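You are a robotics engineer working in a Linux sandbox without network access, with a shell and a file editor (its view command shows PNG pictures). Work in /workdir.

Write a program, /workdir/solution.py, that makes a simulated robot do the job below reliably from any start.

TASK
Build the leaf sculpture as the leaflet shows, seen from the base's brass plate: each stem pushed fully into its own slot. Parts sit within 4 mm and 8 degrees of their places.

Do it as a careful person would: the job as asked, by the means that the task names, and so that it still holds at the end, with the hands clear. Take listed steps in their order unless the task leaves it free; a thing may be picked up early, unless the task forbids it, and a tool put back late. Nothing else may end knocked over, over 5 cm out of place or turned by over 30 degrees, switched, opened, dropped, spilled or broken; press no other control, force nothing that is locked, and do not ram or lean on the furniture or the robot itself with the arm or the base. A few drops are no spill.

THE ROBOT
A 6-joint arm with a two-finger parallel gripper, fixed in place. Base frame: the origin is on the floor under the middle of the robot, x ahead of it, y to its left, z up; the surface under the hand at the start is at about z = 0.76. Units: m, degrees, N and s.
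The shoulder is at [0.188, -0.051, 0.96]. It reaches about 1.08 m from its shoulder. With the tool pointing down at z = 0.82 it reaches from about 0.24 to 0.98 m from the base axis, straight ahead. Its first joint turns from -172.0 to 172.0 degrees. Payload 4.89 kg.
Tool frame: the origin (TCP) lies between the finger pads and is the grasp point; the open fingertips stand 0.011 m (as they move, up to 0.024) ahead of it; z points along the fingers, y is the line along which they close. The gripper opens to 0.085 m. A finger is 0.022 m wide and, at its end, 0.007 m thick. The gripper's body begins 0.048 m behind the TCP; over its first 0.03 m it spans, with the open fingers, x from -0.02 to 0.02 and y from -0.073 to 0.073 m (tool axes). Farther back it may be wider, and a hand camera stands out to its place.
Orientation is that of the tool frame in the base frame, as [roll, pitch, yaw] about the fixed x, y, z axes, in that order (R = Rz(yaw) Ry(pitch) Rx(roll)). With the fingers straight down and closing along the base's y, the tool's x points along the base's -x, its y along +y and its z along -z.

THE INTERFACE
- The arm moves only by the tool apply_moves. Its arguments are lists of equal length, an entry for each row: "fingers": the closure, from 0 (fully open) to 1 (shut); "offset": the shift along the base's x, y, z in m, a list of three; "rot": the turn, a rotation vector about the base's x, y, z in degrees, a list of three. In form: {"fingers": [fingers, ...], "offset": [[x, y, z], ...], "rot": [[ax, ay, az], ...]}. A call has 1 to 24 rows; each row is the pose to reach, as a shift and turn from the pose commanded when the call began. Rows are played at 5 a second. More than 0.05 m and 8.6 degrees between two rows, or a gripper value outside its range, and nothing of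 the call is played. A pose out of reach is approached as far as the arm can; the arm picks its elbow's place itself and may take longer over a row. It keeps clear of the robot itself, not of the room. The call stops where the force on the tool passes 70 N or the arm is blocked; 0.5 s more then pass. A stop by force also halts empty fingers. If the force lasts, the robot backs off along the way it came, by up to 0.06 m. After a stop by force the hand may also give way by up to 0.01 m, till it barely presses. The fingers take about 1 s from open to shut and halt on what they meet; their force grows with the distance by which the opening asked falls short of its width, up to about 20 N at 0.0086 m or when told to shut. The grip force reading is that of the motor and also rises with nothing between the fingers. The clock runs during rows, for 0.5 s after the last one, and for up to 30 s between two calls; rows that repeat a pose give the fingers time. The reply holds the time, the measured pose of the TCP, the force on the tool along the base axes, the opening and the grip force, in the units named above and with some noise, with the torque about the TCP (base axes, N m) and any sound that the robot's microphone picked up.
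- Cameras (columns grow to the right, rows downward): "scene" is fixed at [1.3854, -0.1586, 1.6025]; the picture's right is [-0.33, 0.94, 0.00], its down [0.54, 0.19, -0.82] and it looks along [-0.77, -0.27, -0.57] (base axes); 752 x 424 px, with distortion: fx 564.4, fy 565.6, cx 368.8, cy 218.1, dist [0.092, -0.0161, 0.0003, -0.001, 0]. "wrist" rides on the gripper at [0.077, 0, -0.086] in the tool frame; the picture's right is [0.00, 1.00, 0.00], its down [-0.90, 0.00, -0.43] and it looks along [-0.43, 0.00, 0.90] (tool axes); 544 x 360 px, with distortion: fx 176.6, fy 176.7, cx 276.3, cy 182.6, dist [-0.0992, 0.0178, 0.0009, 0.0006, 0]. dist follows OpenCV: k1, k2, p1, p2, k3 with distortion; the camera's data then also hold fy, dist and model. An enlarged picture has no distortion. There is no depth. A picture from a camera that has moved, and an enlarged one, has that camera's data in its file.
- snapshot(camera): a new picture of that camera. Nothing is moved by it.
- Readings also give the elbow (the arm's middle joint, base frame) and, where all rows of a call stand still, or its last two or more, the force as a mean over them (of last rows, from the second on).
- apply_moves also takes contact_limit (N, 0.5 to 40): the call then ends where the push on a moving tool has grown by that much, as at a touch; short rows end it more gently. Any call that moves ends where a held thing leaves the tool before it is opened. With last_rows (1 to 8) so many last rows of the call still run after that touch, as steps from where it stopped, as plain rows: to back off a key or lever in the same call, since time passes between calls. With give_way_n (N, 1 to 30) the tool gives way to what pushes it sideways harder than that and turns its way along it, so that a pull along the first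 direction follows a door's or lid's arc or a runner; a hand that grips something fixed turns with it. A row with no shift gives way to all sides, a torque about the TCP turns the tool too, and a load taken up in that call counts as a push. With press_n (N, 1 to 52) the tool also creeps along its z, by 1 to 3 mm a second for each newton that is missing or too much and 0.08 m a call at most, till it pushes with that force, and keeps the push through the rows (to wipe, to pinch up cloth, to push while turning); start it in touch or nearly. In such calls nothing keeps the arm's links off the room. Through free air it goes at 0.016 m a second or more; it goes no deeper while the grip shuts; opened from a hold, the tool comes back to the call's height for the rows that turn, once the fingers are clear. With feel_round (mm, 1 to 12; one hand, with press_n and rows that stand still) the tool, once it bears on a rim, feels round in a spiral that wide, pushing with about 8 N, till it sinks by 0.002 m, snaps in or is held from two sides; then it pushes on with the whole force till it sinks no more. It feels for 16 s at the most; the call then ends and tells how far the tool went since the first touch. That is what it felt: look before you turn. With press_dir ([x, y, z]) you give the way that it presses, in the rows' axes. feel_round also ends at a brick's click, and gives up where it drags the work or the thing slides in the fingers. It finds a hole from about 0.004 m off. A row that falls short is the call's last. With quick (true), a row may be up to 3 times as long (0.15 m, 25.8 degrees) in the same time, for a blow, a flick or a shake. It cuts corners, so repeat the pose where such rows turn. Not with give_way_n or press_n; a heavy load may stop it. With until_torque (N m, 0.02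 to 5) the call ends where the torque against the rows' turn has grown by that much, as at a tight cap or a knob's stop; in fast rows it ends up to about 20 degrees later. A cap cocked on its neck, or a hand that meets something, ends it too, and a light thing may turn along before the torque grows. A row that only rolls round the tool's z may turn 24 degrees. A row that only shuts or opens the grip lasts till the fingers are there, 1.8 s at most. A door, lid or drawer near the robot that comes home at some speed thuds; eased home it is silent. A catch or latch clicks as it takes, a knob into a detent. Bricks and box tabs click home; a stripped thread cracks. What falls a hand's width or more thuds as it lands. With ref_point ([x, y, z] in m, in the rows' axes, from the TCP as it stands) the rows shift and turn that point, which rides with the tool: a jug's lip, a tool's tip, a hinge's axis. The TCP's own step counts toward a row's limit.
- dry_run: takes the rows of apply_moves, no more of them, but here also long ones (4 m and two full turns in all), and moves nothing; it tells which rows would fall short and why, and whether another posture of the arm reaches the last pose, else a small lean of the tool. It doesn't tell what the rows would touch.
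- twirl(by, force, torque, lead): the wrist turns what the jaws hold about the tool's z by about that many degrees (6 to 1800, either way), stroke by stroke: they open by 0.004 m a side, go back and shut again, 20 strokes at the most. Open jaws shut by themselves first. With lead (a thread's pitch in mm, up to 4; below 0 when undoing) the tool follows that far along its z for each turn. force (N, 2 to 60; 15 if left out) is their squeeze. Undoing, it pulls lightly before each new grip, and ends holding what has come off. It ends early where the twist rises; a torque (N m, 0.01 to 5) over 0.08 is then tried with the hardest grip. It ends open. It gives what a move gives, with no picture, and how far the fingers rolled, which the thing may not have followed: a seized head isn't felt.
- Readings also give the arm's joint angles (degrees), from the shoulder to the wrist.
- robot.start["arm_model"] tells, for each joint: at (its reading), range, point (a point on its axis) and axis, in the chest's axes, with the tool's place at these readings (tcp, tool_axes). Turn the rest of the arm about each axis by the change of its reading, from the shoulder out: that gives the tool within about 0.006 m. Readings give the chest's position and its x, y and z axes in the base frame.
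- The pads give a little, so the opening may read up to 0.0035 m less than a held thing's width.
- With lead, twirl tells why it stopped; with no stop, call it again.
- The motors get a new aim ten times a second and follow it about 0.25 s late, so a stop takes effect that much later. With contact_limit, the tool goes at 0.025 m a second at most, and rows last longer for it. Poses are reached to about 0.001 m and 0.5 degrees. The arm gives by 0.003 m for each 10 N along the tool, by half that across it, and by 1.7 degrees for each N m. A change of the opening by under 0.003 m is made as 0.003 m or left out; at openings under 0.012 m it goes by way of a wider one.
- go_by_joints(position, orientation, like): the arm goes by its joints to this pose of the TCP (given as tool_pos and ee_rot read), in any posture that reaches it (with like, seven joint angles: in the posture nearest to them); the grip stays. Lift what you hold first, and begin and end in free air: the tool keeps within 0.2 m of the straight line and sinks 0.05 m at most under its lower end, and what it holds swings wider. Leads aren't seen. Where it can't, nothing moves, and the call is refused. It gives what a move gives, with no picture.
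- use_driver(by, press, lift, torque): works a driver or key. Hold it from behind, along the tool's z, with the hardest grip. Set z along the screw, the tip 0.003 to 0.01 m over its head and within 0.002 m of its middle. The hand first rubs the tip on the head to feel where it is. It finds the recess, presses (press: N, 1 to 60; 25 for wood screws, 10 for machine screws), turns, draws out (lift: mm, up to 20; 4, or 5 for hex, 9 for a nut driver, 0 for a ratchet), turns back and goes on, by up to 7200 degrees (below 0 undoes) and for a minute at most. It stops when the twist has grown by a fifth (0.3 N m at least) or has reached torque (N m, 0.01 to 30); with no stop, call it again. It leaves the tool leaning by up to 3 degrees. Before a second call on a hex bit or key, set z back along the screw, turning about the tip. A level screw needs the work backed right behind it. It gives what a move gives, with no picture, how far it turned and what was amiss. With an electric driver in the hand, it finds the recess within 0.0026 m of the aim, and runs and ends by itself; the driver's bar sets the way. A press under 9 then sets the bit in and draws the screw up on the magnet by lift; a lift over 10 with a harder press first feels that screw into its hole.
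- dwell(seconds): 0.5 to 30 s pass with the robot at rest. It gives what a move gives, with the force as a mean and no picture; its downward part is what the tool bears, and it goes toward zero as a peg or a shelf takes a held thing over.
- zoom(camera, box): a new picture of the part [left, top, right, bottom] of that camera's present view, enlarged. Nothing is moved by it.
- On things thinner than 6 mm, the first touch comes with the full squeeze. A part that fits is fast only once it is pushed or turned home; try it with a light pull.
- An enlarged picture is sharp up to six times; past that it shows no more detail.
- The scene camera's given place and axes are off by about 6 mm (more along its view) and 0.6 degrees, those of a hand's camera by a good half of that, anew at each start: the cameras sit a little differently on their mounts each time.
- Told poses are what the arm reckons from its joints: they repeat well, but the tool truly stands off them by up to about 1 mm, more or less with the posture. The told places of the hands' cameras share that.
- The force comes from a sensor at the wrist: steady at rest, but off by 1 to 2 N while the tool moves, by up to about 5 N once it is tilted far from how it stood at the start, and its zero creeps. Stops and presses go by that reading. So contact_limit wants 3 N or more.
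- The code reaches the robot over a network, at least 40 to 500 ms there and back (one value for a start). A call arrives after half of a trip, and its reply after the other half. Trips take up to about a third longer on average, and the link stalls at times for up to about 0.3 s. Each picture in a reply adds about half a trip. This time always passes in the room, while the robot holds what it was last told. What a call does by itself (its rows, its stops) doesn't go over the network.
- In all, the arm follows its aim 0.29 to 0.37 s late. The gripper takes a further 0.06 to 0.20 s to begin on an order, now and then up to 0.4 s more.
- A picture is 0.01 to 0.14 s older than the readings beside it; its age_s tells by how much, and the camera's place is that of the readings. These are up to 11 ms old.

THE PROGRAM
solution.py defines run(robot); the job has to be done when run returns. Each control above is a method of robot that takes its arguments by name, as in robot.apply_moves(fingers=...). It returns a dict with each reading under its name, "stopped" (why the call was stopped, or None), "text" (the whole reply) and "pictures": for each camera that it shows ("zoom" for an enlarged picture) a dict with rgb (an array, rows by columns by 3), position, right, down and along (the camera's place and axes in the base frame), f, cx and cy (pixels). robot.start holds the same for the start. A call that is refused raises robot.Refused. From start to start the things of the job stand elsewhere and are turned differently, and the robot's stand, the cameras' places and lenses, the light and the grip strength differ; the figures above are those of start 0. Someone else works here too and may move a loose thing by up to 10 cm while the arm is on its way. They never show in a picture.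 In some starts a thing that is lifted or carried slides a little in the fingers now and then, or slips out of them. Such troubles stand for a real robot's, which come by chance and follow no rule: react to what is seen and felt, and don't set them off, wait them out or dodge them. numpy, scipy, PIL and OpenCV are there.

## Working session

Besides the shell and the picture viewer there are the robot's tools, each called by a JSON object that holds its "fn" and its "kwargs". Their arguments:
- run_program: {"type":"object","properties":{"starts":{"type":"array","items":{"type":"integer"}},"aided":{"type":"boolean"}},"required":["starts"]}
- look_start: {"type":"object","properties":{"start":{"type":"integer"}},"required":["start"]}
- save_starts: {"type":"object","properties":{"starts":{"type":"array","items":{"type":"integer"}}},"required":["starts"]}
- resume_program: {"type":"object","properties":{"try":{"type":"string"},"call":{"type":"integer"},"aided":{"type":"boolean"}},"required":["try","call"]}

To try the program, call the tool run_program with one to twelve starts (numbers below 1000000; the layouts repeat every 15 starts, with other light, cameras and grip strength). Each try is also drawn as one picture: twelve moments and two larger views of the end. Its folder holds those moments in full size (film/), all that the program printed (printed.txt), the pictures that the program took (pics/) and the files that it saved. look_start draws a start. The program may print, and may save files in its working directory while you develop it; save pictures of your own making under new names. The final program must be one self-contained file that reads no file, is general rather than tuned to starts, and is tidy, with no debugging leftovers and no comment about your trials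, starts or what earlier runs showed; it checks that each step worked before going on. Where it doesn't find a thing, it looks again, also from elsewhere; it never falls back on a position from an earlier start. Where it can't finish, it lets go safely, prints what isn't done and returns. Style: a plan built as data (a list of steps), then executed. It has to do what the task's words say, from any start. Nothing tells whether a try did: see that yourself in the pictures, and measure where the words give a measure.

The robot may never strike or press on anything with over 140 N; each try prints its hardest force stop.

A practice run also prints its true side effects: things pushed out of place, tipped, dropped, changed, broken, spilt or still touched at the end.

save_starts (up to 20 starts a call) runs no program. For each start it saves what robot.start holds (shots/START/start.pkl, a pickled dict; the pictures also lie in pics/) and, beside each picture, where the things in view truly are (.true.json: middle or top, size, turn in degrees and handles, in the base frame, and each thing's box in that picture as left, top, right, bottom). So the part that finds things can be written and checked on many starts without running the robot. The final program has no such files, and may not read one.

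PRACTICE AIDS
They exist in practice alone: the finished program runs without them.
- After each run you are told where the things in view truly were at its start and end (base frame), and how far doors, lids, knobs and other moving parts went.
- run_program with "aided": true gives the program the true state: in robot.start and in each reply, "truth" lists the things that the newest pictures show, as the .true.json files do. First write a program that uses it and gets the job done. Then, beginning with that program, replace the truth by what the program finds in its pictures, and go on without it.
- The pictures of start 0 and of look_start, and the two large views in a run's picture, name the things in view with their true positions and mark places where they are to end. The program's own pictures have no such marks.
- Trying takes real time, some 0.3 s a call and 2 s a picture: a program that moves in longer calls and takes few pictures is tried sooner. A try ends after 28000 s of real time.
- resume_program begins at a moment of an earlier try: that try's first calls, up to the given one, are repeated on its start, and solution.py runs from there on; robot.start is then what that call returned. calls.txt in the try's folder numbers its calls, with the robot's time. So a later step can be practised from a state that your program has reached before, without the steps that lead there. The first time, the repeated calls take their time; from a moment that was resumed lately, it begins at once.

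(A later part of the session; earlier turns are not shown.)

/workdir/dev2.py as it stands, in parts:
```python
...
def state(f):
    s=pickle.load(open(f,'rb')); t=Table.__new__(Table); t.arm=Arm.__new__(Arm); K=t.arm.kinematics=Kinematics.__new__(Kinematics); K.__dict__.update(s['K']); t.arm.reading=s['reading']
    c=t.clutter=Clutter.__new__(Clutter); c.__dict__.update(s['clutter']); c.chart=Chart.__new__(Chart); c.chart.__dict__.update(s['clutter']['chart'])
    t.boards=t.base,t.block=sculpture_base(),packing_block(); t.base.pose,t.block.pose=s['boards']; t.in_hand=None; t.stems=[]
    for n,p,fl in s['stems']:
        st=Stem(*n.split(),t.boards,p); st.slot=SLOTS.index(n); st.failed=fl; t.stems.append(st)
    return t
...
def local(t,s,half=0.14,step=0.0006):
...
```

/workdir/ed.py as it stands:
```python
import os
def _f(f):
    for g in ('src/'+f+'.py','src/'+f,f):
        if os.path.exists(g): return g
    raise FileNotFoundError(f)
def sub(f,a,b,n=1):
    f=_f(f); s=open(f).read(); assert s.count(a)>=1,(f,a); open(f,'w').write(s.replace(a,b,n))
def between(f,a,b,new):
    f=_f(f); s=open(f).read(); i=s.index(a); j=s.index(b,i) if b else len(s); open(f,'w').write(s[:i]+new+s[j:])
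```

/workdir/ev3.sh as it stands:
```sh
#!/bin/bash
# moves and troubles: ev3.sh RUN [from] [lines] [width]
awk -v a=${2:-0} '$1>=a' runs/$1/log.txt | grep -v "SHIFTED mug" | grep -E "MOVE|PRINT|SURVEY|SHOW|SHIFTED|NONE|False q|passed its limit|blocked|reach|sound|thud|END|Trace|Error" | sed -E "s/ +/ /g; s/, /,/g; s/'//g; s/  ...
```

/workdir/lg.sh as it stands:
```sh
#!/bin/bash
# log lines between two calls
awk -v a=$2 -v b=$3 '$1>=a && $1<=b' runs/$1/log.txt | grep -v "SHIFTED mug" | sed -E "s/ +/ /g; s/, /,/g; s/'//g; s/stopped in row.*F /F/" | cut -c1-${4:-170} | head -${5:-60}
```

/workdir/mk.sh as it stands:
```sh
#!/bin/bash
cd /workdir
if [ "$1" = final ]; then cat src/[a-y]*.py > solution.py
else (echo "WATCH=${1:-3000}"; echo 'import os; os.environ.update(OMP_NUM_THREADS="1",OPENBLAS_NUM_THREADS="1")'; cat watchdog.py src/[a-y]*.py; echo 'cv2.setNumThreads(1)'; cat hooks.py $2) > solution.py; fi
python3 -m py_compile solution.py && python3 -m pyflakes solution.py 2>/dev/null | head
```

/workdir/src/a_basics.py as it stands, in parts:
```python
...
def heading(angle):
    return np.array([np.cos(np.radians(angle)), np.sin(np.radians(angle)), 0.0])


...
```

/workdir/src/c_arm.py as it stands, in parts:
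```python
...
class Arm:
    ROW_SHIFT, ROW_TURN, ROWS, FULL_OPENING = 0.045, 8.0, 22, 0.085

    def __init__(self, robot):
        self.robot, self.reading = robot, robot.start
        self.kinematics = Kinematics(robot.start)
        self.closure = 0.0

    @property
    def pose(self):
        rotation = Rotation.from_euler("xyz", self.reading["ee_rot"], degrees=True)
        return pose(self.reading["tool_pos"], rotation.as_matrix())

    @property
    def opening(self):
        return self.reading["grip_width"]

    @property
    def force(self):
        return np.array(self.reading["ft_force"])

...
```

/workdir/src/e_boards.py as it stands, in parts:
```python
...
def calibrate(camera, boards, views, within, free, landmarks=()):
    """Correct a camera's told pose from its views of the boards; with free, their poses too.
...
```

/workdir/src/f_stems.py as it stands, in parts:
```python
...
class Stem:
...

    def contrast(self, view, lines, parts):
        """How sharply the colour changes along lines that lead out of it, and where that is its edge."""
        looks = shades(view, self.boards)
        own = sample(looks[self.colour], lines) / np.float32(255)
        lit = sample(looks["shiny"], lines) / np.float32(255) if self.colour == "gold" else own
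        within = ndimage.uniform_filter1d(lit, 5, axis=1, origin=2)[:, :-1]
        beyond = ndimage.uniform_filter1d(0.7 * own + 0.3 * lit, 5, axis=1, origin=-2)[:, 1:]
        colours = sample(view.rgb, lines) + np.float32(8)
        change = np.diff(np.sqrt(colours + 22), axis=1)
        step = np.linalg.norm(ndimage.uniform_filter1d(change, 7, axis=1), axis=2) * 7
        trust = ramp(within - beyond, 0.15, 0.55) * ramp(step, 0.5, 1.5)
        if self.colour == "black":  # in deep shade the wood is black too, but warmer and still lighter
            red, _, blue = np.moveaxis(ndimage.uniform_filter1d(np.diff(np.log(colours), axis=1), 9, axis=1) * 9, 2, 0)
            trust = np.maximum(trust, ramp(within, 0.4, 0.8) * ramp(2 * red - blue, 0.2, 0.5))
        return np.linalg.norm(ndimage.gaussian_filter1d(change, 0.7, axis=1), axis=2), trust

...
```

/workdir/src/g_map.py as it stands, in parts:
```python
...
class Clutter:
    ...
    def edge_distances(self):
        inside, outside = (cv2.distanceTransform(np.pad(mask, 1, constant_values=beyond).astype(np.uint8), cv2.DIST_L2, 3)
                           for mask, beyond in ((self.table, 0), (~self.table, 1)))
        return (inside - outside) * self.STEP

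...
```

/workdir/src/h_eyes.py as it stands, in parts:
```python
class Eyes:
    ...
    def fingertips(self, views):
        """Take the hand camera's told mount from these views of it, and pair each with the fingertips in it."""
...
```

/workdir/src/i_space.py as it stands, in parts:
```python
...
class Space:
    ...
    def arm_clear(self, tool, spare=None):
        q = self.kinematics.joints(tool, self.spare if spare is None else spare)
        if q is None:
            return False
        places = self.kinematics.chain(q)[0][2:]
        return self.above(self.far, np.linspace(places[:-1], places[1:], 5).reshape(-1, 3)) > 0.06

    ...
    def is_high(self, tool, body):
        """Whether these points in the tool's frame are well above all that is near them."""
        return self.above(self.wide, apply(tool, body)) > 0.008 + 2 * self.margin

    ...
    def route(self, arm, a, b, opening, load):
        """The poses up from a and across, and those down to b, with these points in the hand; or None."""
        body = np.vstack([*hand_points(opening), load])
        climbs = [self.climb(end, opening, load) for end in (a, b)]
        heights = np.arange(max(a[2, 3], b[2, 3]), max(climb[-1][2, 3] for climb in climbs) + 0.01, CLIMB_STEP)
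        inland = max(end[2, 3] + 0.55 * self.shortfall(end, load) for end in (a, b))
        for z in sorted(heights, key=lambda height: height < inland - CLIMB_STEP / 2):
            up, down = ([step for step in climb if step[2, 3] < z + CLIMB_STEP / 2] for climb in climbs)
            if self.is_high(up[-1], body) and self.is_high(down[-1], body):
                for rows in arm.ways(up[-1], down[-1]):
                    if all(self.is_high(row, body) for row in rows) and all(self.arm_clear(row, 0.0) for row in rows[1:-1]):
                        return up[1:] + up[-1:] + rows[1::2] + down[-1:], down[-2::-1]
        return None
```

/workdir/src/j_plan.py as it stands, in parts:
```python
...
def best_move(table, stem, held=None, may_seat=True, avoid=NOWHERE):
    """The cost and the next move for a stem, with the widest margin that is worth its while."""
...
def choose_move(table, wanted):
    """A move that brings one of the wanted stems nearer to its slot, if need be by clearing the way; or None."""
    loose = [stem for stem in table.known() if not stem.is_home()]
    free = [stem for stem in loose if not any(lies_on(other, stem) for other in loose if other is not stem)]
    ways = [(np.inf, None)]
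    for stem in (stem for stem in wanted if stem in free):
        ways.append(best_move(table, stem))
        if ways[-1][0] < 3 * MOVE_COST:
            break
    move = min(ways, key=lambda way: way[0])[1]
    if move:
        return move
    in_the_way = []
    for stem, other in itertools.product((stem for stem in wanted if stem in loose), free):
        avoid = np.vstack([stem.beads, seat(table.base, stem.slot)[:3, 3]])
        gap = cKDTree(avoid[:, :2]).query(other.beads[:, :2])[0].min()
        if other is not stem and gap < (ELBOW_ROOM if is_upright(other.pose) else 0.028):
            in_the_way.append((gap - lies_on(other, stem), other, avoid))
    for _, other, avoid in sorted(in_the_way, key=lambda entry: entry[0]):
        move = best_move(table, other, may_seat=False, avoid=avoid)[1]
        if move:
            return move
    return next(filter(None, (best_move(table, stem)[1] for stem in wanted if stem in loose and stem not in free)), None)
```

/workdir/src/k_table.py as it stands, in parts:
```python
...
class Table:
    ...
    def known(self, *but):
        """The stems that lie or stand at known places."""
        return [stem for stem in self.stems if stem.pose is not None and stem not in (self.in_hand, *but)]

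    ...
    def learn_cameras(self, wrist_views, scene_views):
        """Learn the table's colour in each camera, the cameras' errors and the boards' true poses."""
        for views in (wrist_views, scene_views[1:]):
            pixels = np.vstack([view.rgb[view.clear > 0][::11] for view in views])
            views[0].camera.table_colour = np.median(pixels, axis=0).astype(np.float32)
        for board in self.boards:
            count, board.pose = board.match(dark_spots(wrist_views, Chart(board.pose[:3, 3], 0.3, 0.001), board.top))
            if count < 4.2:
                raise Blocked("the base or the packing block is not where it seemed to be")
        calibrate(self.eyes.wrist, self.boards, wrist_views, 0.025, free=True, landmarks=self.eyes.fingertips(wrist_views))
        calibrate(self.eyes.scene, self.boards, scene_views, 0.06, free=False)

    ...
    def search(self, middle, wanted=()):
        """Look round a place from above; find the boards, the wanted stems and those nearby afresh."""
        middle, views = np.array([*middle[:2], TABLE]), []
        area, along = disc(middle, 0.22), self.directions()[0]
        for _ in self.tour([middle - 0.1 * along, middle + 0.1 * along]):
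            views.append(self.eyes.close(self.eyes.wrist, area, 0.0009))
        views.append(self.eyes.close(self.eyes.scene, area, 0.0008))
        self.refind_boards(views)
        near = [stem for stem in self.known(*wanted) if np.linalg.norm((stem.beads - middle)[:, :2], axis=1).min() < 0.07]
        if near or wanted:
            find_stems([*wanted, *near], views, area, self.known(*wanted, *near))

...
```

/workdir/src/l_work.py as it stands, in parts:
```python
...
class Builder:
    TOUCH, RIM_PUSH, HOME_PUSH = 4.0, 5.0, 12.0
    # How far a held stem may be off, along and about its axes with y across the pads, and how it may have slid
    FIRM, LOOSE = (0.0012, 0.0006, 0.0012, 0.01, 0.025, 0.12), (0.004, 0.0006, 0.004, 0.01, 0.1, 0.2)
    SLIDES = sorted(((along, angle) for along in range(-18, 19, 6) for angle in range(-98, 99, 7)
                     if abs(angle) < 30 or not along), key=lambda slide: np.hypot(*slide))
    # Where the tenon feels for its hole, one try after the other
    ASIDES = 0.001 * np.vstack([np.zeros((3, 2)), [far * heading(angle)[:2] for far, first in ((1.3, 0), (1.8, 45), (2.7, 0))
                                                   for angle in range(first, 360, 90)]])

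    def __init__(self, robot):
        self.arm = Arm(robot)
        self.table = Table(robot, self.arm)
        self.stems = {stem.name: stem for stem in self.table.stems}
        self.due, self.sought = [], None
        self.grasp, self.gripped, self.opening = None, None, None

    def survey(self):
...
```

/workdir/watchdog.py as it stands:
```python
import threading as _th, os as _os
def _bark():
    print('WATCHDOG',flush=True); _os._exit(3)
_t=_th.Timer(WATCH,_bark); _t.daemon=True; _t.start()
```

```bash
cd /workdir; cat > e2.py <<'E'
from ed import *
sub('g_map','''        inside, outside = (cv2.distanceTransform(np.pad(mask, 1, constant_values=beyond).astype(np.uint8), cv2.DIST_L2, 3)
                           for mask, beyond in ((self.table, 0), (~self.table, 1)))
''','''        table = np.pad(self.table, 1).astype(np.uint8)
        inside, outside = (cv2.distanceTransform(mask, cv2.DIST_L2, 3) for mask in (table, 1 - table))
''')
sub('i_space','''                    if all(self.is_high(row, body) for row in rows) and all(self.arm_clear(row, 0.0) for row in rows[1:-1]):
''','''                    if (all(self.is_high(row, body) for row in rows)
                            and all(self.arm_clear(row, 0.0) for row in rows[1:-1])):
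''')
sub('j_plan','''    return next(filter(None, (best_move(table, stem)[1] for stem in wanted if stem in loose and stem not in free)), None)
''','''    covered = (stem for stem in wanted if stem in loose and stem not in free)
    return next(filter(None, (best_move(table, stem)[1] for stem in covered)), None)
''')
sub('k_table','''        calibrate(self.eyes.wrist, self.boards, wrist_views, 0.025, free=True, landmarks=self.eyes.fingertips(wrist_views))
''','''        fingertips = self.eyes.fingertips(wrist_views)
        calibrate(self.eyes.wrist, self.boards, wrist_views, 0.025, free=True, landmarks=fingertips)
''')
sub('k_table','''        near = [stem for stem in self.known(*wanted) if np.linalg.norm((stem.beads - middle)[:, :2], axis=1).min() < 0.07]
''','''        near = [stem for stem in self.known(*wanted) if np.hypot(*(stem.beads - middle).T[:2]).min() < 0.07]
''')
sub('l_work','''    ASIDES = 0.001 * np.vstack([np.zeros((3, 2)), [far * heading(angle)[:2] for far, first in ((1.3, 0), (1.8, 45), (2.7, 0))
                                                   for angle in range(first, 360, 90)]])
''','''    ASIDES = [(0, 0)] * 3 + [far * heading(angle)[:2] for far, first in ((0.0013, 0), (0.0018, 45), (0.0027, 0))
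                             for angle in range(first, 360, 90)]
''')
sub('c_arm','''    @property
    def force(self):
        return np.array(self.reading["ft_force"])

''','')
sub('f_stems','def contrast(self, view, lines, parts):','def contrast(self, view, lines, _parts):')
E
python3 e2.py; grep -n "\.force" hooks.py src/*.py; ./mk.sh 6000
```

```text
(no output)
```

{"fn": "run_program", "kwargs": {"starts": [94,108,112,113], "aided": true}}

```text
start 94: the program ran to its end; ended at 1212 s after 759 calls; force stops 0; side effects: none; picture: runs/030_start94/film.png
truly, at the start (base frame, m): sculpture base middle [0.269, -0.406, 0.776], turned 174.0 degrees; short gold leaf stem middle [0.588, -0.312, 0.765], turned -100.0 degrees; short green leaf stem middle [0.847, -0.4, 0.765], turned 93.0 degrees; short black leaf stem middle [0.599, -0.427, 0.787], turned 89.0 degrees; medium gold leaf stem middle [0.685, -0.432, 0.84], turned 174.0 degrees; medium green leaf stem middle [0.828, -0.601, 0.765], turned 20.0 degrees; medium black leaf stem middle [0.735, -0.659, 0.765], turned 170.0 degrees; tall gold leaf stem middle [0.521, -0.553, 0.765], turned -84.0 degrees; tall green leaf stem middle [0.699, -0.381, 0.787], turned -156.0 degrees; tall black leaf stem middle [0.895, -0.462, 0.774], turned -178.0 degrees; teaspoon middle [-0.04, -0.64, 0.767], turned 80.0 degrees; right table drawer middle [0.0, -0.46, 0.65], slid to 0.0 (shut 0.0, open 0.33); mug middle [-0.16, -0.65, 0.807], turned 150.0 degrees
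truly, at the end (base frame, m): sculpture base middle [0.269, -0.406, 0.776], turned 174.0 degrees; short gold leaf stem middle [0.43, -0.41, 0.826], turned -7.0 degrees; short green leaf stem middle [0.149, -0.407, 0.826], turned 173.0 degrees; short black leaf stem middle [0.27, -0.395, 0.826], turned 173.0 degrees; medium gold leaf stem middle [0.191, -0.386, 0.848], turned 173.0 degrees; medium green leaf stem middle [0.35, -0.403, 0.848], turned 173.0 degrees; medium black leaf stem middle [0.111, -0.379, 0.848], turned 172.0 degrees; tall gold leaf stem middle [0.308, -0.422, 0.871], turned 173.0 degrees; tall green leaf stem middle [0.228, -0.415, 0.871], turned 173.0 degrees; tall black leaf stem middle [0.388, -0.43, 0.871], turned -5.0 degrees; teaspoon middle [-0.04, -0.64, 0.767], turned 80.0 degrees; sculpture leaflet middle [0.397, -0.716, 0.893], turned 179.0 degrees
truly, parts that move: right table drawer slides from 0 (shut) to 330 (open) mm: 0 at the start, 0 to 0 on the way, 0 at the end; remote power key slides from 0 (shut) to 2 (open) mm: -0 at the start, -0 to -0 on the way, -0 at the end; remote louder key slides from 0 (shut) to 2 (open) mm: -0 at the start, -0 to -0 on the way, -0 at the end; remote channel key slides from 0 (shut) to 2 (open) mm: -0 at the start, -0 to -0 on the way, -0 at the end; remote quieter key slides from 0 (shut) to 2 (open) mm: -0 at the start, -0 to -0 on the way, -0 at the end; remote mute key slides from 0 (shut) to 2 (open) mm: -0 at the start, -0 to -0 on the way, -0 at the end; spray trigger turns from 0 (shut) to 20 (open) degrees: -0 at the start, -0 to -0 on the way, -0 at the end; left table drawer slides from 0 (shut) to 330 (open) mm: 0 at the start, 0 to 0 on the way, 0 at the end
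The sculpture is built.

start 108: the program ran to its end; ended at 1630 s after 1222 calls; force stops 0; side effects: none; picture: runs/030_start108/film.png
truly, at the start (base frame, m): sculpture base middle [0.397, 0.174, 0.776], turned -59.0 degrees; short gold leaf stem middle [0.382, 0.65, 0.818], turned -93.0 degrees; short green leaf stem middle [0.313, 0.789, 0.765], turned -169.0 degrees; short black leaf stem middle [0.502, 0.478, 0.765], turned -13.0 degrees; medium gold leaf stem middle [0.382, 0.585, 0.84], turned -90.0 degrees; medium green leaf stem middle [0.488, 0.768, 0.765], turned 137.0 degrees; medium black leaf stem middle [0.427, 0.4, 0.765], turned 38.0 degrees; tall gold leaf stem middle [0.295, 0.469, 0.765], turned 77.0 degrees; tall green leaf stem middle [0.576, 0.636, 0.765], turned 117.0 degrees; tall black leaf stem middle [0.253, 0.583, 0.765], turned 173.0 degrees; sculpture leaflet middle [0.645, 0.307, 0.893], turned -90.0 degrees; leaf packing block middle [0.382, 0.585, 0.772], turned -90.0 degrees; television remote middle [0.621, 0.581, 0.772], turned 179.0 degrees
truly, at the end (base frame, m): sculpture base middle [0.397, 0.174, 0.776], turned -59.0 degrees; short gold leaf stem middle [0.304, 0.305, 0.826], turned 123.0 degrees; short green leaf stem middle [0.469, 0.077, 0.826], turned 121.0 degrees; short black leaf stem middle [0.387, 0.167, 0.826], turned -61.0 degrees; medium gold leaf stem middle [0.428, 0.099, 0.848], turned 122.0 degrees; medium green leaf stem middle [0.346, 0.236, 0.848], turned -59.0 degrees; medium black leaf stem middle [0.47, 0.03, 0.848], turned -57.0 degrees; tall gold leaf stem middle [0.387, 0.214, 0.871], turned 121.0 degrees; tall green leaf stem middle [0.62, 0.528, 0.765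], turned 96.0 degrees; tall black leaf stem middle [0.346, 0.283, 0.871], turned 122.0 degrees; kettle lid middle [0.841, -0.375, 0.975], turned to -0.0 degrees (shut 0.0, open 82.0); mug middle [0.6, -0.26, 0.807], turned -120.0 degrees; mug middle [0.6, -0.42, 0.807], turned -70.0 degrees; kettle switch middle [0.743, -0.427, 0.798], turned to 0.0 degrees (shut 0.0, open 14.0); kettle middle [0.84, -0.403, 0.874], turned -90.0 degrees; teaspoon middle [0.59, -0.14, 0.767], turned 170.0 degrees
truly, parts that move: remote power key slides from 0 (shut) to 2 (open) mm: -0 at the start, -0 to -0 on the way, -0 at the end; remote louder key slides from 0 (shut) to 2 (open) mm: -0 at the start, -0 to -0 on the way, -0 at the end; remote channel key slides from 0 (shut) to 2 (open) mm: -0 at the start, -0 to -0 on the way, -0 at the end; remote mute key slides from 0 (shut) to 2 (open) mm: -0 at the start, -0 to -0 on the way, -0 at the end; remote quieter key slides from 0 (shut) to 2 (open) mm: -0 at the start, -0 to -0 on the way, -0 at the end; spray trigger turns from 0 (shut) to 20 (open) degrees: -0 at the start, -0 to -0 on the way, -0 at the end; left table drawer slides from 0 (shut) to 330 (open) mm: 0 at the start, 0 to 0 on the way, 0 at the end; table lamp switch slides from 0 (shut) to 2 (open) mm: -0 at the start, -0 to -0 on the way, -0 at the end
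Not in their slots: the tall green, medium black stems.

start 112: the program ran to its end; ended at 1155 s after 690 calls; force stops 0; side effects: none; picture: runs/030_start112/film.png
truly, at the start (base frame, m): sculpture base middle [0.188, -0.515, 0.776], turned -20.0 degrees; short gold leaf stem middle [0.521, -0.409, 0.765], turned -33.0 degrees; short green leaf stem middle [0.622, -0.405, 0.765], turned -81.0 degrees; short black leaf stem middle [0.541, -0.706, 0.765], turned 11.0 degrees; medium gold leaf stem middle [0.447, -0.538, 0.765], turned 87.0 degrees; medium green leaf stem middle [0.754, -0.581, 0.765], turned 174.0 degrees; medium black leaf stem middle [0.7, -0.521, 0.84], turned -179.0 degrees; tall gold leaf stem middle [0.674, -0.739, 0.765], turned 177.0 degrees; tall green leaf stem middle [0.808, -0.565, 0.765], turned 43.0 degrees; tall black leaf stem middle [0.52, -0.623, 0.765], turned -141.0 degrees; leaf packing block middle [0.635, -0.522, 0.772], turned -179.0 degrees
truly, at the end (base frame, m): sculpture base middle [0.168, -0.529, 0.776], turned -27.0 degrees; short gold leaf stem middle [0.02, -0.468, 0.826], turned 153.0 degrees; short green leaf stem middle [0.281, -0.572, 0.826], turned 153.0 degrees; short black leaf stem middle [0.163, -0.54, 0.826], turned -27.0 degrees; medium gold leaf stem middle [0.234, -0.575, 0.848], turned -27.0 degrees; medium green leaf stem middle [0.091, -0.504, 0.848], turned -27.0 degrees; medium black leaf stem middle [0.306, -0.611, 0.848], turned 152.0 degrees; tall gold leaf stem middle [0.138, -0.5, 0.871], turned 152.0 degrees; tall green leaf stem middle [0.21, -0.536, 0.871], turned -28.0 degrees; tall black leaf stem middle [0.066, -0.465, 0.871], turned -29.0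 degrees; sculpture leaflet middle [0.264, -0.808, 0.893], turned -179.0 degrees; teaspoon middle [-0.09, -0.74, 0.767], turned 80.0 degrees; mug middle [-0.21, -0.75, 0.807], turned 150.0 degrees; right table drawer middle [-0.05, -0.56, 0.65], slid to 0.0 (shut 0.0, open 0.33)
truly, parts that move: remote power key slides from 0 (shut) to 2 (open) mm: -0 at the start, -0 to -0 on the way, -0 at the end; remote louder key slides from 0 (shut) to 2 (open) mm: -0 at the start, -0 to -0 on the way, -0 at the end; remote channel key slides from 0 (shut) to 2 (open) mm: -0 at the start, -0 to -0 on the way, -0 at the end; remote mute key slides from 0 (shut) to 2 (open) mm: -0 at the start, -0 to -0 on the way, -0 at the end; remote quieter key slides from 0 (shut) to 2 (open) mm: -0 at the start, -0 to -0 on the way, -0 at the end; spray trigger turns from 0 (shut) to 20 (open) degrees: -0 at the start, -0 to -0 on the way, -0 at the end; right table drawer slides from 0 (shut) to 330 (open) mm: 0 at the start, 0 to 0 on the way, 0 at the end; left table drawer slides from 0 (shut) to 330 (open) mm: 0 at the start, 0 to 0 on the way, 0 at the end
The sculpture is built.

start 113: the program ran to its end; ended at 1271 s after 824 calls; force stops 0; side effects: none; picture: runs/030_start113/film.png
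truly, at the start (base frame, m): sculpture base middle [0.274, -0.397, 0.776], turned -180.0 degrees; short gold leaf stem middle [0.852, -0.416, 0.765], turned 25.0 degrees; short green leaf stem middle [0.594, -0.648, 0.765], turned -180.0 degrees; short black leaf stem middle [0.522, -0.473, 0.765], turned 108.0 degrees; medium gold leaf stem middle [0.699, -0.389, 0.787], turned 44.0 degrees; medium green leaf stem middle [0.827, -0.371, 0.774], turned 4.0 degrees; medium black leaf stem middle [0.871, -0.512, 0.765], turned -128.0 degrees; tall gold leaf stem middle [0.62, -0.547, 0.863], turned 180.0 degrees; tall green leaf stem middle [0.801, -0.583, 0.765], turned 137.0 degrees; tall black leaf stem middle [0.685, -0.352, 0.765], turned 90.0 degrees; leaf packing block middle [0.685, -0.482, 0.772], turned 180.0 degrees; sculpture leaflet middle [0.3, -0.702, 0.893], turned 177.0 degrees; remote power key middle [0.672, -0.65, 0.784], slid to -0.0 (shut 0.0, open 0.002)
truly, at the end (base frame, m): sculpture base middle [0.274, -0.397, 0.776], turned -180.0 degrees; short gold leaf stem middle [0.433, -0.384, 0.826], turned 0.0 degrees; short green leaf stem middle [0.154, -0.409, 0.826], turned 180.0 degrees; short black leaf stem middle [0.273, -0.385, 0.826], turned 179.0 degrees; medium gold leaf stem middle [0.193, -0.385, 0.848], turned 0.0 degrees; medium green leaf stem middle [0.353, -0.385, 0.848], turned 179.0 degrees; medium black leaf stem middle [0.113, -0.385, 0.848], turned 179.0 degrees; tall gold leaf stem middle [0.314, -0.409, 0.871], turned -1.0 degrees; tall green leaf stem middle [0.234, -0.409, 0.871], turned -1.0 degrees; tall black leaf stem middle [0.394, -0.409, 0.871], turned -1.0 degrees; sculpture leaflet middle [0.299, -0.705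, 0.893], turned 177.0 degrees
truly, parts that move: remote power key slides from 0 (shut) to 2 (open) mm: -0 at the start, -0 to -0 on the way, -0 at the end; remote louder key slides from 0 (shut) to 2 (open) mm: -0 at the start, -0 to -0 on the way, -0 at the end; remote channel key slides from 0 (shut) to 2 (open) mm: -0 at the start, -0 to -0 on the way, -0 at the end; remote mute key slides from 0 (shut) to 2 (open) mm: -0 at the start, -0 to -0 on the way, -0 at the end; remote quieter key slides from 0 (shut) to 2 (open) mm: -0 at the start, -0 to -0 on the way, -0 at the end; left table drawer slides from 0 (shut) to 330 (open) mm: 0 at the start, 0 to 0 on the way, 0 at the end; right table drawer slides from 0 (shut) to 330 (open) mm: 0 at the start, 0 to 0 on the way, 0 at the end
The sculpture is built.
```

```bash
cd /workdir; ./ev3.sh 030_start108 0 110 130
```

```text
 0 0.0 SURVEY
 97 71.6 MOVE short gold (leaf,3,1,90,1) m 0.004 -> SLOT [0.305,0.304,0.776]
 125 146.8 MOVE short black (flange,0,2,0,-1) G m 0.004 -> lay [0.49,0.206,0.768]
 145 190.2 MOVE short black (shank,1,2,55,1) G m 0.004 -> SLOT [0.387,0.167,0.776]
 176 251.3 MOVE short green (collar,0,2,-25,1) m 0.004 -> lay [0.385,-0.101,0.768]
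 196 303.6 MOVE short green (shank,1,2,45,1) G m 0.004 -> hole [0.317,0.52,0.768]
 226 349.4 MOVE short green (leaf,3,1,90,1) m 0.004 -> SLOT [0.47,0.077,0.776]
 252 385.9 MOVE medium green (shank,2,2,0,1) G m 0.004 -> lay [0.457,0.749,0.767]
 270 427.6 MOVE medium green (shank,2,2,45,-1) G m 0.004 -> SLOT [0.346,0.236,0.776]
 300 474.5 MOVE medium gold (leaf,5,1,90,1) m 0.004 -> SLOT [0.428,0.099,0.776]
 332 517.1 MOVE medium black (shank,2,2,35,1) G m 0.004 -> hole [0.318,0.52,0.768]
 365 567.9 MOVE medium black (shank,3,1,45,1) m 0.004 -> SLOT [0.47,0.03,0.776]
 399 622.5 MOVE tall black (shank,3,2,35,1) G m 0.004 -> hole [0.317,0.52,0.768]
 437 679.5 MOVE tall black (shank,4,1,45,1) m 0.004 -> SLOT [0.346,0.282,0.776]
 473 725.7 MOVE tall green (shank,4,2,-20,1) G m 0.0008 -> lay [0.365,0.043,0.767]
 486 759.8 heard: thud
 486 759.8 PRINT tall green stem: the stem slipped out of the fingers
 502 776.5 MOVE tall gold (flange,0,0,0,1) G m 0.0022 -> lay [0.465,0.234,0.767]
 517 826.7 PRINT tall gold stem: the stem slipped out of the fingers
 533 846.1 MOVE tall gold (shank,4,2,45,1) G m 0.004 -> hole [0.317,0.52,0.768]
 570 906.2 MOVE tall gold (shank,4,3,45,1) m 0.004 -> SLOT [0.387,0.214,0.776]
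 609 970.2 NO MOVE [tall green]
 609 970.2 SURVEY
 699 1039.9 NO MOVE [tall green]
 699 1039.9 SURVEY
 790 1126.2 NO MOVE [tall green]
 790 1126.2 SURVEY
 881 1212.3 NO MOVE [tall green]
 881 1212.3 PRINT No way was found to seat: tall green
 900 1260.5 tall green NONE 
 900 1260.5 NO MOVE [tall green]
 900 1260.5 SURVEY
 991 1337.4 MOVE medium black (shank,2,2,65,1) m 0.004 -> SLOT [0.47,0.03,0.776]
 996 1374.7 fit medium black rest False q0.05/0.05 n1 views [0.0,0.0] err[132.4,-255.1,54.8] tilt 66/0
1012 1396.5 medium black NONE 
1012 1396.5 NO MOVE [medium black,tall green]
1012 1396.5 SURVEY
1103 1468.3 NO MOVE [tall green]
1103 1468.3 SURVEY
1194 1555.2 MOVE medium black (shank,2,0,65,1) m 0.0022 -> SLOT [0.47,0.03,0.776]
1199 1593.4 fit medium black rest False q0.07/0.07 n1 views [0.06,0.0] err[127.8,-253.4,58.6] tilt 67/0
1204 1603.9 PRINT medium black stem: the fingers did not close on the stem
1220 1624.8 medium black NONE 
1220 1624.8 NO MOVE [medium black,tall green]
1220 1624.8 PRINT No way was found to seat: medium black,tall green
1222 1629.8 PRINT Not in their slots: the tall green,medium black stems.
1222 1629.8 END
```

```bash
cd /workdir; ./ev3.sh 030_start112 0 60 130; echo; ./ev3.sh 030_start113 0 60 130; echo; ./ev3.sh 030_start94 0 60 130
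```

```text
 0 0.0 SURVEY
 97 89.8 medium black NONE 
 97 89.8 MOVE short gold (shank,1,2,45,-1) G m 0.0008 -> SLOT [0.035,-0.471,0.776]
 133 187.5 MOVE short black (collar,0,2,-25,1) G m 0.004 -> lay [0.483,-0.663,0.768]
 152 235.1 MOVE short black (shank,1,2,45,1) G m 0.004 -> SLOT [0.185,-0.526,0.776]
 180 278.8 MOVE short green (flange,0.009,2,0,1) G m 0.004 -> lay [0.357,-0.663,0.768]
 184 286.7 fit short green rest False q0.36/0.36 n1 views [0.29,0.42] err[0.8,0.8,-0.5] tilt 93/93
 200 309.7 medium black NONE 
 200 309.7 MOVE short green (flange,0.009,2,0,1) G m 0.004 -> lay [0.357,-0.663,0.768]
 205 333.7 fit short green rest False q0.37/0.37 n1 views [0.34,0.39] err[0.1,0.8,-0.1] tilt 94/93
 219 362.4 MOVE short green (shank,1,2,45,1) G m 0.004 -> SLOT [0.306,-0.545,0.776]
 246 407.2 SHOW
 266 433.5 MOVE medium gold (shank,3,2,25,1) G m 0.004 -> hole [0.569,-0.457,0.768]
 299 492.3 MOVE medium gold (shank,3,2,65,1) m 0.004 -> SLOT [0.26,-0.553,0.776]
 331 545.5 MOVE tall green (shank,3,2,-20,1) G m 0.004 -> lay [0.306,-0.478,0.767]
 345 581.3 SHIFTED sculpture base [-20.0,-14.0,0.0] yaw -20.0 -27.0 since 344
 345 581.3 SHIFTED short gold leaf stem [-14.0,4.0,0.0] yaw 159.0 153.0 since 344
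 345 581.3 SHIFTED short green leaf stem [-24.0,-27.0,0.0] yaw 160.0 153.0 since 344
 345 581.3 SHIFTED short black leaf stem [-22.0,-13.0,0.0] yaw -21.0 -27.0 since 344
 345 581.3 SHIFTED medium gold leaf stem [-24.0,-21.0,0.0] yaw -22.0 -27.0 since 344
 345 581.3 SHIFTED medium black leaf stem [-240.0,70.0,1.0] yaw -178.0 -140.0 since 344
 345 581.3 SHIFTED tall black leaf stem [-94.0,-59.0,0.0] yaw -141.0 -117.0 since 344
 345 581.3 SHIFTED leaf packing block [-221.0,23.0,0.0] yaw -179.0 -140.0 since 344
 346 585.8 SHIFTED medium black leaf stem [4.0,-5.0,-1.0] yaw -140.0 -140.0 since 345
 353 592.4 fit tall green rest False q0.21/0.21 n1 views [0.06,0.01] err[0.0,1.0,-25.5] tilt 92/91
 369 617.9 medium black NONE 
 369 617.9 MOVE medium green (shank,2,2,45,1) G m 0.004 -> SLOT [0.092,-0.503,0.776]
 401 683.4 NO MOVE [medium black]
 401 683.4 SURVEY
 492 769.4 MOVE medium black (shank,2,3,55,1) m 0.004 -> SLOT [0.307,-0.61,0.776]
 502 816.8 fit medium black held False q0.41/0.52 n84 views [0.25,0.0] err[-0.1,0.8,0.6] tilt 1/0
 523 844.7 MOVE tall green (shank,3,2,45,1) G m 0.004 -> SLOT [0.21,-0.535,0.776]
 529 865.2 MOVE tall green (shank,3,2,45,1) G m 0.004 -> SLOT [0.21,-0.535,0.776]
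 563 911.2 MOVE tall gold (flange,0,2,0,1) G m 0.004 -> lay [0.506,-0.639,0.767]
 581 951.7 MOVE tall gold (shank,4,2,45,1) G m 0.004 -> SLOT [0.139,-0.499,0.776]
 617 1007.9 MOVE tall black (flange,-0.009,2,0,-1) G m 0.0008 -> lay [0.541,-0.693,0.767]
 636 1058.1 MOVE tall black (shank,3,2,55,1) G m 0.004 -> SLOT [0.067,-0.464,0.776]
 690 1155.2 PRINT The sculpture is built.
 690 1155.2 END

 0 0.0 SURVEY
 95 52.4 MOVE short black (shank,1,2,45,1) G m 0.004 -> hole [0.62,-0.417,0.768]
 125 124.0 MOVE short black (leaf,3,1,90,1) m 0.004 -> SLOT [0.274,-0.385,0.776]
 151 159.9 MOVE medium green (shank,2,3,0,1) G m 0.004 -> lay [0.515,-0.493,0.767]
 164 193.9 heard: thud
 164 193.9 PRINT medium green stem: the stem slipped out of the fingers
 180 211.8 MOVE short gold (shank,1,2,-35,1) m 0.004 -> lay [0.432,-0.493,0.768]
 200 267.5 MOVE short gold (shank,1,2,45,1) m 0.004 -> SLOT [0.434,-0.384,0.776]
 229 306.1 MOVE tall gold (shank,4,0,45,1) m 0.004 -> hole [0.62,-0.417,0.768]
 265 354.6 MOVE short green (shank,1,2,-35,1) G m 0.0008 -> lay [0.333,-0.513,0.768]
 280 394.0 heard: thud
 280 394.0 PRINT short green stem: the stem slipped out of the fingers
 296 413.0 MOVE short green (shank,1,2,-35,1) G m 0.0008 -> lay [0.213,-0.513,0.768]
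 315 455.2 MOVE short green (shank,1,2,55,1) G m 0.0008 -> SLOT [0.154,-0.409,0.776]
 323 474.9 PRINT short green stem: the held thing left the tool
 339 496.0 MOVE short green (shank,1,2,55,1) G m 0.0008 -> SLOT [0.154,-0.409,0.776]
 351 530.9 heard: thud
 351 530.9 PRINT short green stem: the stem slipped out of the fingers
 369 558.5 MOVE short green (collar,1,2,25,1) G m 0.0008 -> lay [0.053,-0.513,0.768]
 389 605.4 MOVE short green (shank,1,2,55,1) G m 0.0008 -> SLOT [0.154,-0.409,0.776]
 419 647.8 MOVE medium green (shank,3,1,45,1) G m 0.004 -> SLOT [0.354,-0.384,0.776]
 428 667.5 PRINT medium green stem: the held thing left the tool
 444 686.9 MOVE medium green (shank,2,3,55,1) m 0.004 -> SLOT [0.353,-0.385,0.776]
 462 730.5 PRINT medium green stem: held so,it leaves no room for the hand
 487 760.9 MOVE medium gold (shank,2,2,35,1) G m 0.0022 -> hole [0.685,-0.417,0.768]
 520 819.3 MOVE medium gold (leaf,5,1,90,1) m 0.004 -> SLOT [0.194,-0.385,0.776]
 548 860.5 MOVE medium black (collar,1,2,0,1) G m 0.004 -> lay [0.271,-0.493,0.767]
 567 907.0 MOVE medium black (shank,2,2,45,1) G m 0.004 -> hole [0.685,-0.417,0.768]
 600 957.7 MOVE medium black (leaf,5,1,70,1) m 0.004 -> SLOT [0.113,-0.385,0.776]
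 630 997.8 MOVE tall black (shank,3,2,35,1) G m 0.004 -> hole [0.685,-0.417,0.768]
 668 1056.3 MOVE tall black (shank,3,0,55,1) m 0.004 -> SLOT [0.394,-0.408,0.776]
 703 1104.9 MOVE tall gold (shank,4,3,55,1) m 0.004 -> SLOT [0.314,-0.408,0.776]
 737 1149.1 MOVE tall green (shank,2,2,25,1) G m 0.0022 -> hole [0.62,-0.417,0.768]
 773 1197.5 MOVE tall green (leaf,6,1,90,1) m 0.004 -> SLOT [0.234,-0.409,0.776]
 824 1270.5 PRINT The sculpture is built.
 824 1270.5 END

 0 0.0 SURVEY
 97 79.0 MOVE short black (shank,1,2,-35,1) G m 0.004 -> lay [0.28,-0.522,0.768]
 116 145.8 MOVE short black (shank,1,2,45,1) G m 0.004 -> SLOT [0.27,-0.394,0.776]
 145 188.2 MOVE short green (collar,1,0,0,1) G m 0.004 -> lay [0.28,-0.522,0.768]
 163 234.2 MOVE short green (shank,1,0,45,-1) m 0.004 -> SLOT [0.148,-0.406,0.776]
 191 282.1 MOVE short gold (edges,3,2,-25,1) G m 0.004 -> lay [0.28,-0.522,0.768]
 199 304.4 SHIFTED short gold leaf stem [4.0,15.0,1.0] yaw -100.0 -106.0 since 198
 200 306.5 SHIFTED short gold leaf stem [3.0,10.0,-1.0] yaw -106.0 -116.0 since 199
 201 308.6 PRINT short gold stem: the fingers did not close on the stem
 217 330.8 MOVE short gold (shank,1,2,45,1) m 0.004 -> SLOT [0.429,-0.41,0.776]
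 247 395.7 MOVE medium green (shank,1,2,-20,1) G m 0.004 -> lay [0.237,-0.522,0.767]
 265 437.7 MOVE medium green (shank,2,2,55,1) G m 0.004 -> SLOT [0.35,-0.402,0.776]
 297 482.8 MOVE medium gold (leaf,5,1,90,1) m 0.004 -> SLOT [0.191,-0.386,0.776]
 324 531.3 NO MOVE [medium black]
 324 531.3 SURVEY
 415 608.4 MOVE medium black (flange,0,2,0,1) G m 0.0008 -> lay [0.362,-0.522,0.767]
 435 681.1 MOVE medium black (shank,3,2,45,1) G m 0.004 -> hole [0.619,-0.367,0.768]
 469 740.3 MOVE medium black (leaf,5,1,70,1) m 0.004 -> SLOT [0.111,-0.378,0.776]
 505 793.1 MOVE tall black (shank,2,3,0,1) m 0.004 -> lay [0.355,-0.502,0.768]
 527 841.4 MOVE tall black (shank,4,3,45,1) m 0.004 -> SLOT [0.388,-0.43,0.776]
 535 858.0 SHIFTED tall black leaf stem [0.0,0.0,0.0] yaw -180.0 -173.0 since 534
 572 900.6 SHOW
 602 945.2 MOVE tall gold (shank,4,2,0,1) G m 0.004 -> lay [0.315,-0.522,0.767]
 625 995.9 MOVE tall gold (shank,3,2,55,1) G m 0.004 -> SLOT [0.308,-0.422,0.776]
 661 1047.9 MOVE tall green (shank,3,2,35,1) G m 0.004 -> hole [0.619,-0.367,0.768]
 698 1111.0 MOVE tall green (leaf,6,1,90,1) m 0.004 -> SLOT [0.228,-0.414,0.776]
 759 1212.2 PRINT The sculpture is built.
 759 1212.2 END
```

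```bash
cd /workdir; export OMP_NUM_THREADS=1 OPENBLAS_NUM_THREADS=1; ./lg.sh 030_start112 90 98 150 20; ./lg.sh 030_start112 331 370 170 50; ls runs/030_start112/m*.pkl runs/030_start108/m*.pkl; cat dev.py | head -60
```

```text
 97 89.8 match 8.8
 97 89.8 match 8.8
 97 89.8 base err[1.5,0.4] yaw -20.0/-20.0 block err[0.8,0.7] yaw 0.9/-179.0 cpu 22 rss 559
 97 89.8 short gold err[0.8,0.9,0.1] tilt 93/93 
 97 89.8 short green err[0.8,0.8,-0.5] tilt 93/93 
 97 89.8 short black err[1.1,0.5,-1.6] tilt 94/93 
 97 89.8 medium gold err[1.3,1.1,-0.4] tilt 92/92 
 97 89.8 medium green err[1.3,1.4,-0.7] tilt 92/92 
 97 89.8 medium black NONE 
 97 89.8 tall gold err[1.2,1.6,-1.2] tilt 91/92 
 97 89.8 tall green err[1.3,1.1,0.0] tilt 92/92 
 97 89.8 tall black err[1.1,1.2,-1.3] tilt 91/92 
 97 89.8 MOVE short gold (shank,1,2,45,-1) G m 0.0008 -> SLOT [0.035,-0.471,0.776] cpu 1.7
 331 545.5 fit medium gold rest True q0.75/0.75 n1 views [0.63,0.81] foot [0.4,0.3,0.5] rot [0.1,-0.1,-1.6] err[1.3,0.8,0.5] tilt 0/0
 331 545.5 MOVE tall green (shank,3,2,-20,1) G m 0.004 -> lay [0.306,-0.478,0.767] cpu 4.2
 337 564.3 fit tall green rest True q0.62/0.62 n1 views [0.51,0.77] foot [-0.1,0.7,0.5] rot [-0.1,0.3,2.5] err[1.3,0.4,-0.8] tilt 92/92
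 339 571.6 feel False short of far [0.1,0.4,2.1] low z -1.3 F [0.1,0.0,3.5]
 340 574.0 grip 0.0 -> 0.006 38.5
 344 576.0 fit tall green held True q0.87/0.87 n2 views [0.79,0.9] foot [-0.3,0.6,-0.5] rot [0.5,0.1,1.8] err[0.2,1.2,-0.8] tilt 92/92
 345 581.3 SHIFTED sculpture base [-20.0,-14.0,0.0] yaw -20.0 -27.0 since 344
 345 581.3 SHIFTED short gold leaf stem [-14.0,4.0,0.0] yaw 159.0 153.0 since 344
 345 581.3 SHIFTED short green leaf stem [-24.0,-27.0,0.0] yaw 160.0 153.0 since 344
 345 581.3 SHIFTED short black leaf stem [-22.0,-13.0,0.0] yaw -21.0 -27.0 since 344
 345 581.3 SHIFTED medium gold leaf stem [-24.0,-21.0,0.0] yaw -22.0 -27.0 since 344
 345 581.3 SHIFTED medium black leaf stem [-240.0,70.0,1.0] yaw -178.0 -140.0 since 344
 345 581.3 SHIFTED tall black leaf stem [-94.0,-59.0,0.0] yaw -141.0 -117.0 since 344
 345 581.3 SHIFTED leaf packing block [-221.0,23.0,0.0] yaw -179.0 -140.0 since 344
 346 585.8 SHIFTED medium black leaf stem [4.0,-5.0,-1.0] yaw -140.0 -140.0 since 345
 346 585.8 lower [0.389,-0.479,0.788]
 347 587.1 stop F[1.1,-0.9,0.7] w 0.006
 347 587.1 feel True short of far [0.0,-0.1,24.9] low z 23.8 F [1.1,-0.9,0.7]
 349 590.2 grip 0.018 -> 0.018 0.1
 353 592.4 fit tall green rest False q0.21/0.21 n1 views [0.06,0.01] foot [0.0,0.0,0.0] rot [0.0,0.0,0.0] err[0.0,1.0,-25.5] tilt 92/91
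 353 592.4 SEARCH [0.421,-0.478,0.764]
 369 617.9 reg 0.10 moved [-0.1,0.9] views [[0.0,-0.0,0.0],[-0.0,-0.1,0.1]] err[20.8,15.2] yaw -20.0/-27.0
 369 617.9 reg 0.93 moved [-2.3,1.3] views [[0.2,0.1,-0.1],[0.2,-0.2,0.0]] err[0.6,0.7] yaw -26.4/-27.0
 369 617.9 reg 0.00 moved [0.0,-0.0] views [[0.0,0.0,0.0],[0.0,0.0,0.0]] err[221.6,-22.1] yaw 0.9/-140.0
 369 617.9 match 7.9
 369 617.9 reg 0.81 moved [1.4,1.1] views [[0.1,0.1,0.0],[0.1,-0.1,0.1]] err[0.5,1.0] yaw 39.8/-140.0
 369 617.9 base err[0.6,0.7] yaw -26.4/-27.0 block err[0.5,1.0] yaw 39.8/-140.0 cpu 3 rss 559
 369 617.9 short gold err[0.1,0.3,-0.7] tilt 1/0 HOME
 369 617.9 short green err[-0.1,0.6,-0.7] tilt 1/0 HOME
 369 617.9 short black err[0.1,0.6,-0.7] tilt 1/0 HOME
 369 617.9 medium gold err[1.2,0.4,0.5] tilt 0/0 HOME
 369 617.9 medium green err[1.3,1.4,-0.7] tilt 92/92 
 369 617.9 medium black NONE 
 369 617.9 tall gold err[1.2,1.6,-1.2] tilt 91/92 
 369 617.9 tall green err[-0.0,0.6,-0.2] tilt 91/91 
 369 617.9 tall black err[95.1,60.2,-1.3] tilt 91/92 
 369 617.9 MOVE medium green (shank,2,2,45,1) G m 0.004 -> SLOT [0.092,-0.503,0.776] cpu 0.4
runs/030_start108/m0900.pkl
runs/030_start108/m1012.pkl
runs/030_start108/m1220.pkl
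runs/030_start112/m0097.pkl
import glob,pickle,time,sys,os
exec(''.join(open(f).read() for f in sorted(glob.glob('/workdir/src/[a-y]*.py'))))
def load(i):
    f=glob.glob(f'/workdir/runs/01[34]_start{i+15}/data.pkl')[0]
    d=pickle.load(open(f,'rb')); st=d['start']
    d['cams']={k:Camera(k,st['pictures'][k]) for k in('scene','wrist')}
    d['T']={t['name']:t for t in st['truth']}
    d['views']=[]
    for s in d['shots']:
        v=View(d['cams'][s['cam']],s['pics']); v.tag=s['tag']; v.tool=s['tool']; v.opening=s['opening']; d['views'].append(v)
    return d
def save(name,rgb): cv2.imwrite('/workdir/v/'+name+'.png',np.ascontiguousarray(rgb[:,:,::-1]))
def montage(ims,cols,w=None):
    if w: ims=[cv2.resize(i,None,fx=w/i.shape[1],fy=w/i.shape[1],interpolation=cv2.INTER_AREA) for i in ims]
    ims=[np.dstack([i]*3) if i.ndim==2 else i for i in ims]
    H=max(i.shape[0] for i in ims);W=max(i.shape[1] for i in ims)
    M=np.zeros((-(-len(ims)//cols)*H,cols*W,3),np.uint8)
    for k,i in enumerate(ims): M[k//cols*H:k//cols*H+i.shape[0],k%cols*W:k%cols*W+i.shape[1]]=i
    return M
def loadc(i):
    d=load(i); c=pickle.load(open(f'/workdir/v/cal{i}.pkl','rb'))
    for k in('wrist','scene'): d['cams'][k].error=c[k]
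    d['base'],d['block']=sculpture_base(),packing_block(); d['base'].pose=c['base']; d['block'].pose=c['block']
    for v in d['views']:
        if v.camera.name=='wrist':
            P=finger_parts(v.opening)[:3]; v.clear=v.clear&1-v.cover([apply(v.tool,p*[1,s,1]) for p in P for s in(1,-1)],.002); v.framed=v.clear
    d['S']=[v for v in d['views'] if v.tag=='survey']
    for c in d['cams'].values(): c.table_colour=np.median(np.vstack([v.rgb[v.clear>0][::11] for v in d['S'] if v.camera is c]),0).astype(np.float32)
    return d
def draw(im,view,thing,col=(255,0,255),sc=1):
    for p in view.project(apply(thing.pose,thing.outline(view)[0]))[0]:
        cv2.circle(im,tuple(np.round(np.clip(p*sc+(sc-1)/2,-1e4,1e4)*16).astype(int)),10,col,-1,cv2.LINE_AA,4)
def truth_poses(t):
    L=t['size'][2]; out=[]; c=np.array(t['centre'])
    w=max(t['foot_top_z'][1]-t['foot_top_z'][0],0)
    for az in range(0,360,10):
        z=heading(az)*np.sin(np.radians(t['tilt']))+UP*np.cos(np.radians(t['tilt']))
        for r in range(0,180,15):
            R=axes(z,heading(az+90))@turn(UP,r); out.append(pose(c-z*L/2,R))
        if t['tilt']<1: break
    return out
def load2(n,find=True):
    f=glob.glob(f'/workdir/runs/*_start{n}/data.pkl')[0]; cache=f'/workdir/v/w{n}.pkl'
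    d=pickle.load(open(f,'rb')); st=d['start']; d['T']={t['name']:t for t in st['truth']}
    C=d['cams']={k:Camera(k,st['pictures'][k]) for k in('scene','wrist')}
    def mk(x):
        v=View.__new__(View); v.__dict__.update(x); v.camera=C[x['camera']]; v.framed=v.clear; return v
    V=d['views']=[mk(x) for x in d['views']]; d['pairs']=[(V[k],mk(x)) for k,x in d['pairs']]
    W=[v for v in V if v.camera.name=='wrist']; S=[v for v in V if v.camera.name=='scene']; d['S']=W+S[1:]
    for c in C.values(): c.table_colour=np.median(np.vstack([v.rgb[v.clear>0][::11] for v in d['S'] if v.camera is c]),0).astype(np.float32)
    B=d['B']=base,block=sculpture_base(),packing_block(); d['base'],d['block']=B
    d['stems']=[Stem(a,c,B) for a in LENGTHS for c in COLOURS]
    if os.path.exists(cache):
        base.pose,block.pose,C['wrist'].error,C['scene'].error,P=pickle.load(open(cache,'rb'))
        for s,p in zip(d['stems'],P): s.pose=p
        return d
    for b,r in zip(B,d['rough']): m,b.pose=b.match(dark_spots(W,Chart(r[:3,3],0.3,0.001),b.top))
    calibrate(C['wrist'],B,W,.025,True); calibrate(C['scene'],B,S,.06,False)
    T=d['T']['sculpture base']; print(n,'base err',np.round((base.pose[:2,3]-T['centre'][:2])*1e3,1),end=' ')
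    find_stems(d['stems'],d['S'],np.vstack([base.corners(.1),block.corners(.27)]))
```

```bash
cd /workdir; export OMP_NUM_THREADS=1 OPENBLAS_NUM_THREADS=1; ./lg.sh 030_start108 473 503 170 40; cat > t_x.py <<'E'
exec(open('dev2.py').read())
t=state('runs/030_start108/s0609_nomove.pkl')
s=[s for s in t.stems if s.name=='tall green'][0]
a=local(t,s,0.17,0.0007)
t2=state('runs/030_start108/s0699_nomove.pkl')
b=local(t2,[s for s in t2.stems if s.name=='tall green'][0],0.17,0.0007)
im=cv2.imread('runs/030_start108/film/11_1630s.png' if 0 else sorted(__import__('glob').glob('runs/030_start108/film/*'))[-1])[:,:,::-1]
im=cv2.resize(im,None,fx=a.shape[0]/im.shape[0],fy=a.shape[0]/im.shape[0])
cv2.imwrite('v/a.png',np.hstack([a,b,im])[:,:,::-1])
E
python3 t_x.py
```

```text
 473 725.7 fit tall black rest True q0.83/0.83 n1 views [0.69,0.95] foot [0.2,-0.1,0.8] rot [0.0,-0.1,-0.3] err[-0.1,-1.0,0.3] tilt 0/0
 473 725.7 MOVE tall green (shank,4,2,-20,1) G m 0.0008 -> lay [0.365,0.043,0.767] cpu 4.3
 478 744.2 fit tall green rest True q0.90/0.90 n1 views [0.92,0.82] foot [0.2,-0.2,-0.4] rot [0.1,0.0,0.7] err[-0.1,0.1,-0.1] tilt 91/92
 480 750.2 feel False short of far [0.1,0.3,1.5] low z -0.1 F [0.1,0.3,4.1]
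 481 751.8 grip 0.0 -> 0.0061 23.7
 485 753.6 fit tall green held True q0.96/0.96 n2 views [0.94,0.94] foot [-0.9,0.5,-0.1] rot [0.2,0.2,-0.9] err[-0.2,-0.3,0.8] tilt 91/92
 486 759.8 stop F[-0.8,1.0,1.1] w 0.0
 486 759.8 heard: thud
 486 759.8 PRINT tall green stem: the stem slipped out of the fingers
 486 759.8 SEARCH [0.646,0.508,1.072]
 502 776.5 reg 0.77 moved [-0.1,0.4] views [[0.0,0.0,0.0],[0.0,0.0,0.0]] err[0.4,-0.4] yaw -59.0/-59.0
 502 776.5 reg 0.98 moved [-0.0,0.3] views [[0.1,0.1,0.0],[-0.3,-0.2,0.0]] err[0.5,0.3] yaw 90.0/-90.0
 502 776.5 base err[0.4,-0.4] yaw -59.0/-59.0 block err[0.5,0.3] yaw 90.0/-90.0 cpu 2 rss 579
 502 776.5 short gold err[0.9,-0.4,0.4] tilt 1/0 HOME
 502 776.5 short green err[0.0,-0.0,0.5] tilt 0/0 HOME
 502 776.5 short black err[0.7,0.7,-0.8] tilt 1/0 HOME
 502 776.5 medium gold err[0.5,-0.4,1.1] tilt 0/0 HOME
 502 776.5 medium green err[0.1,0.1,0.5] tilt 0/0 HOME
 502 776.5 medium black err[-0.7,0.1,0.9] tilt 0/0 HOME
 502 776.5 tall gold err[0.1,-0.1,-0.4] tilt 92/92 
 502 776.5 tall green err[0.7,0.2,-0.1] tilt 91/92 
 502 776.5 tall black err[-0.1,-0.6,0.3] tilt 0/0 HOME
 502 776.5 MOVE tall gold (flange,0,0,0,1) G m 0.0022 -> lay [0.465,0.234,0.767] cpu 2.9
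```

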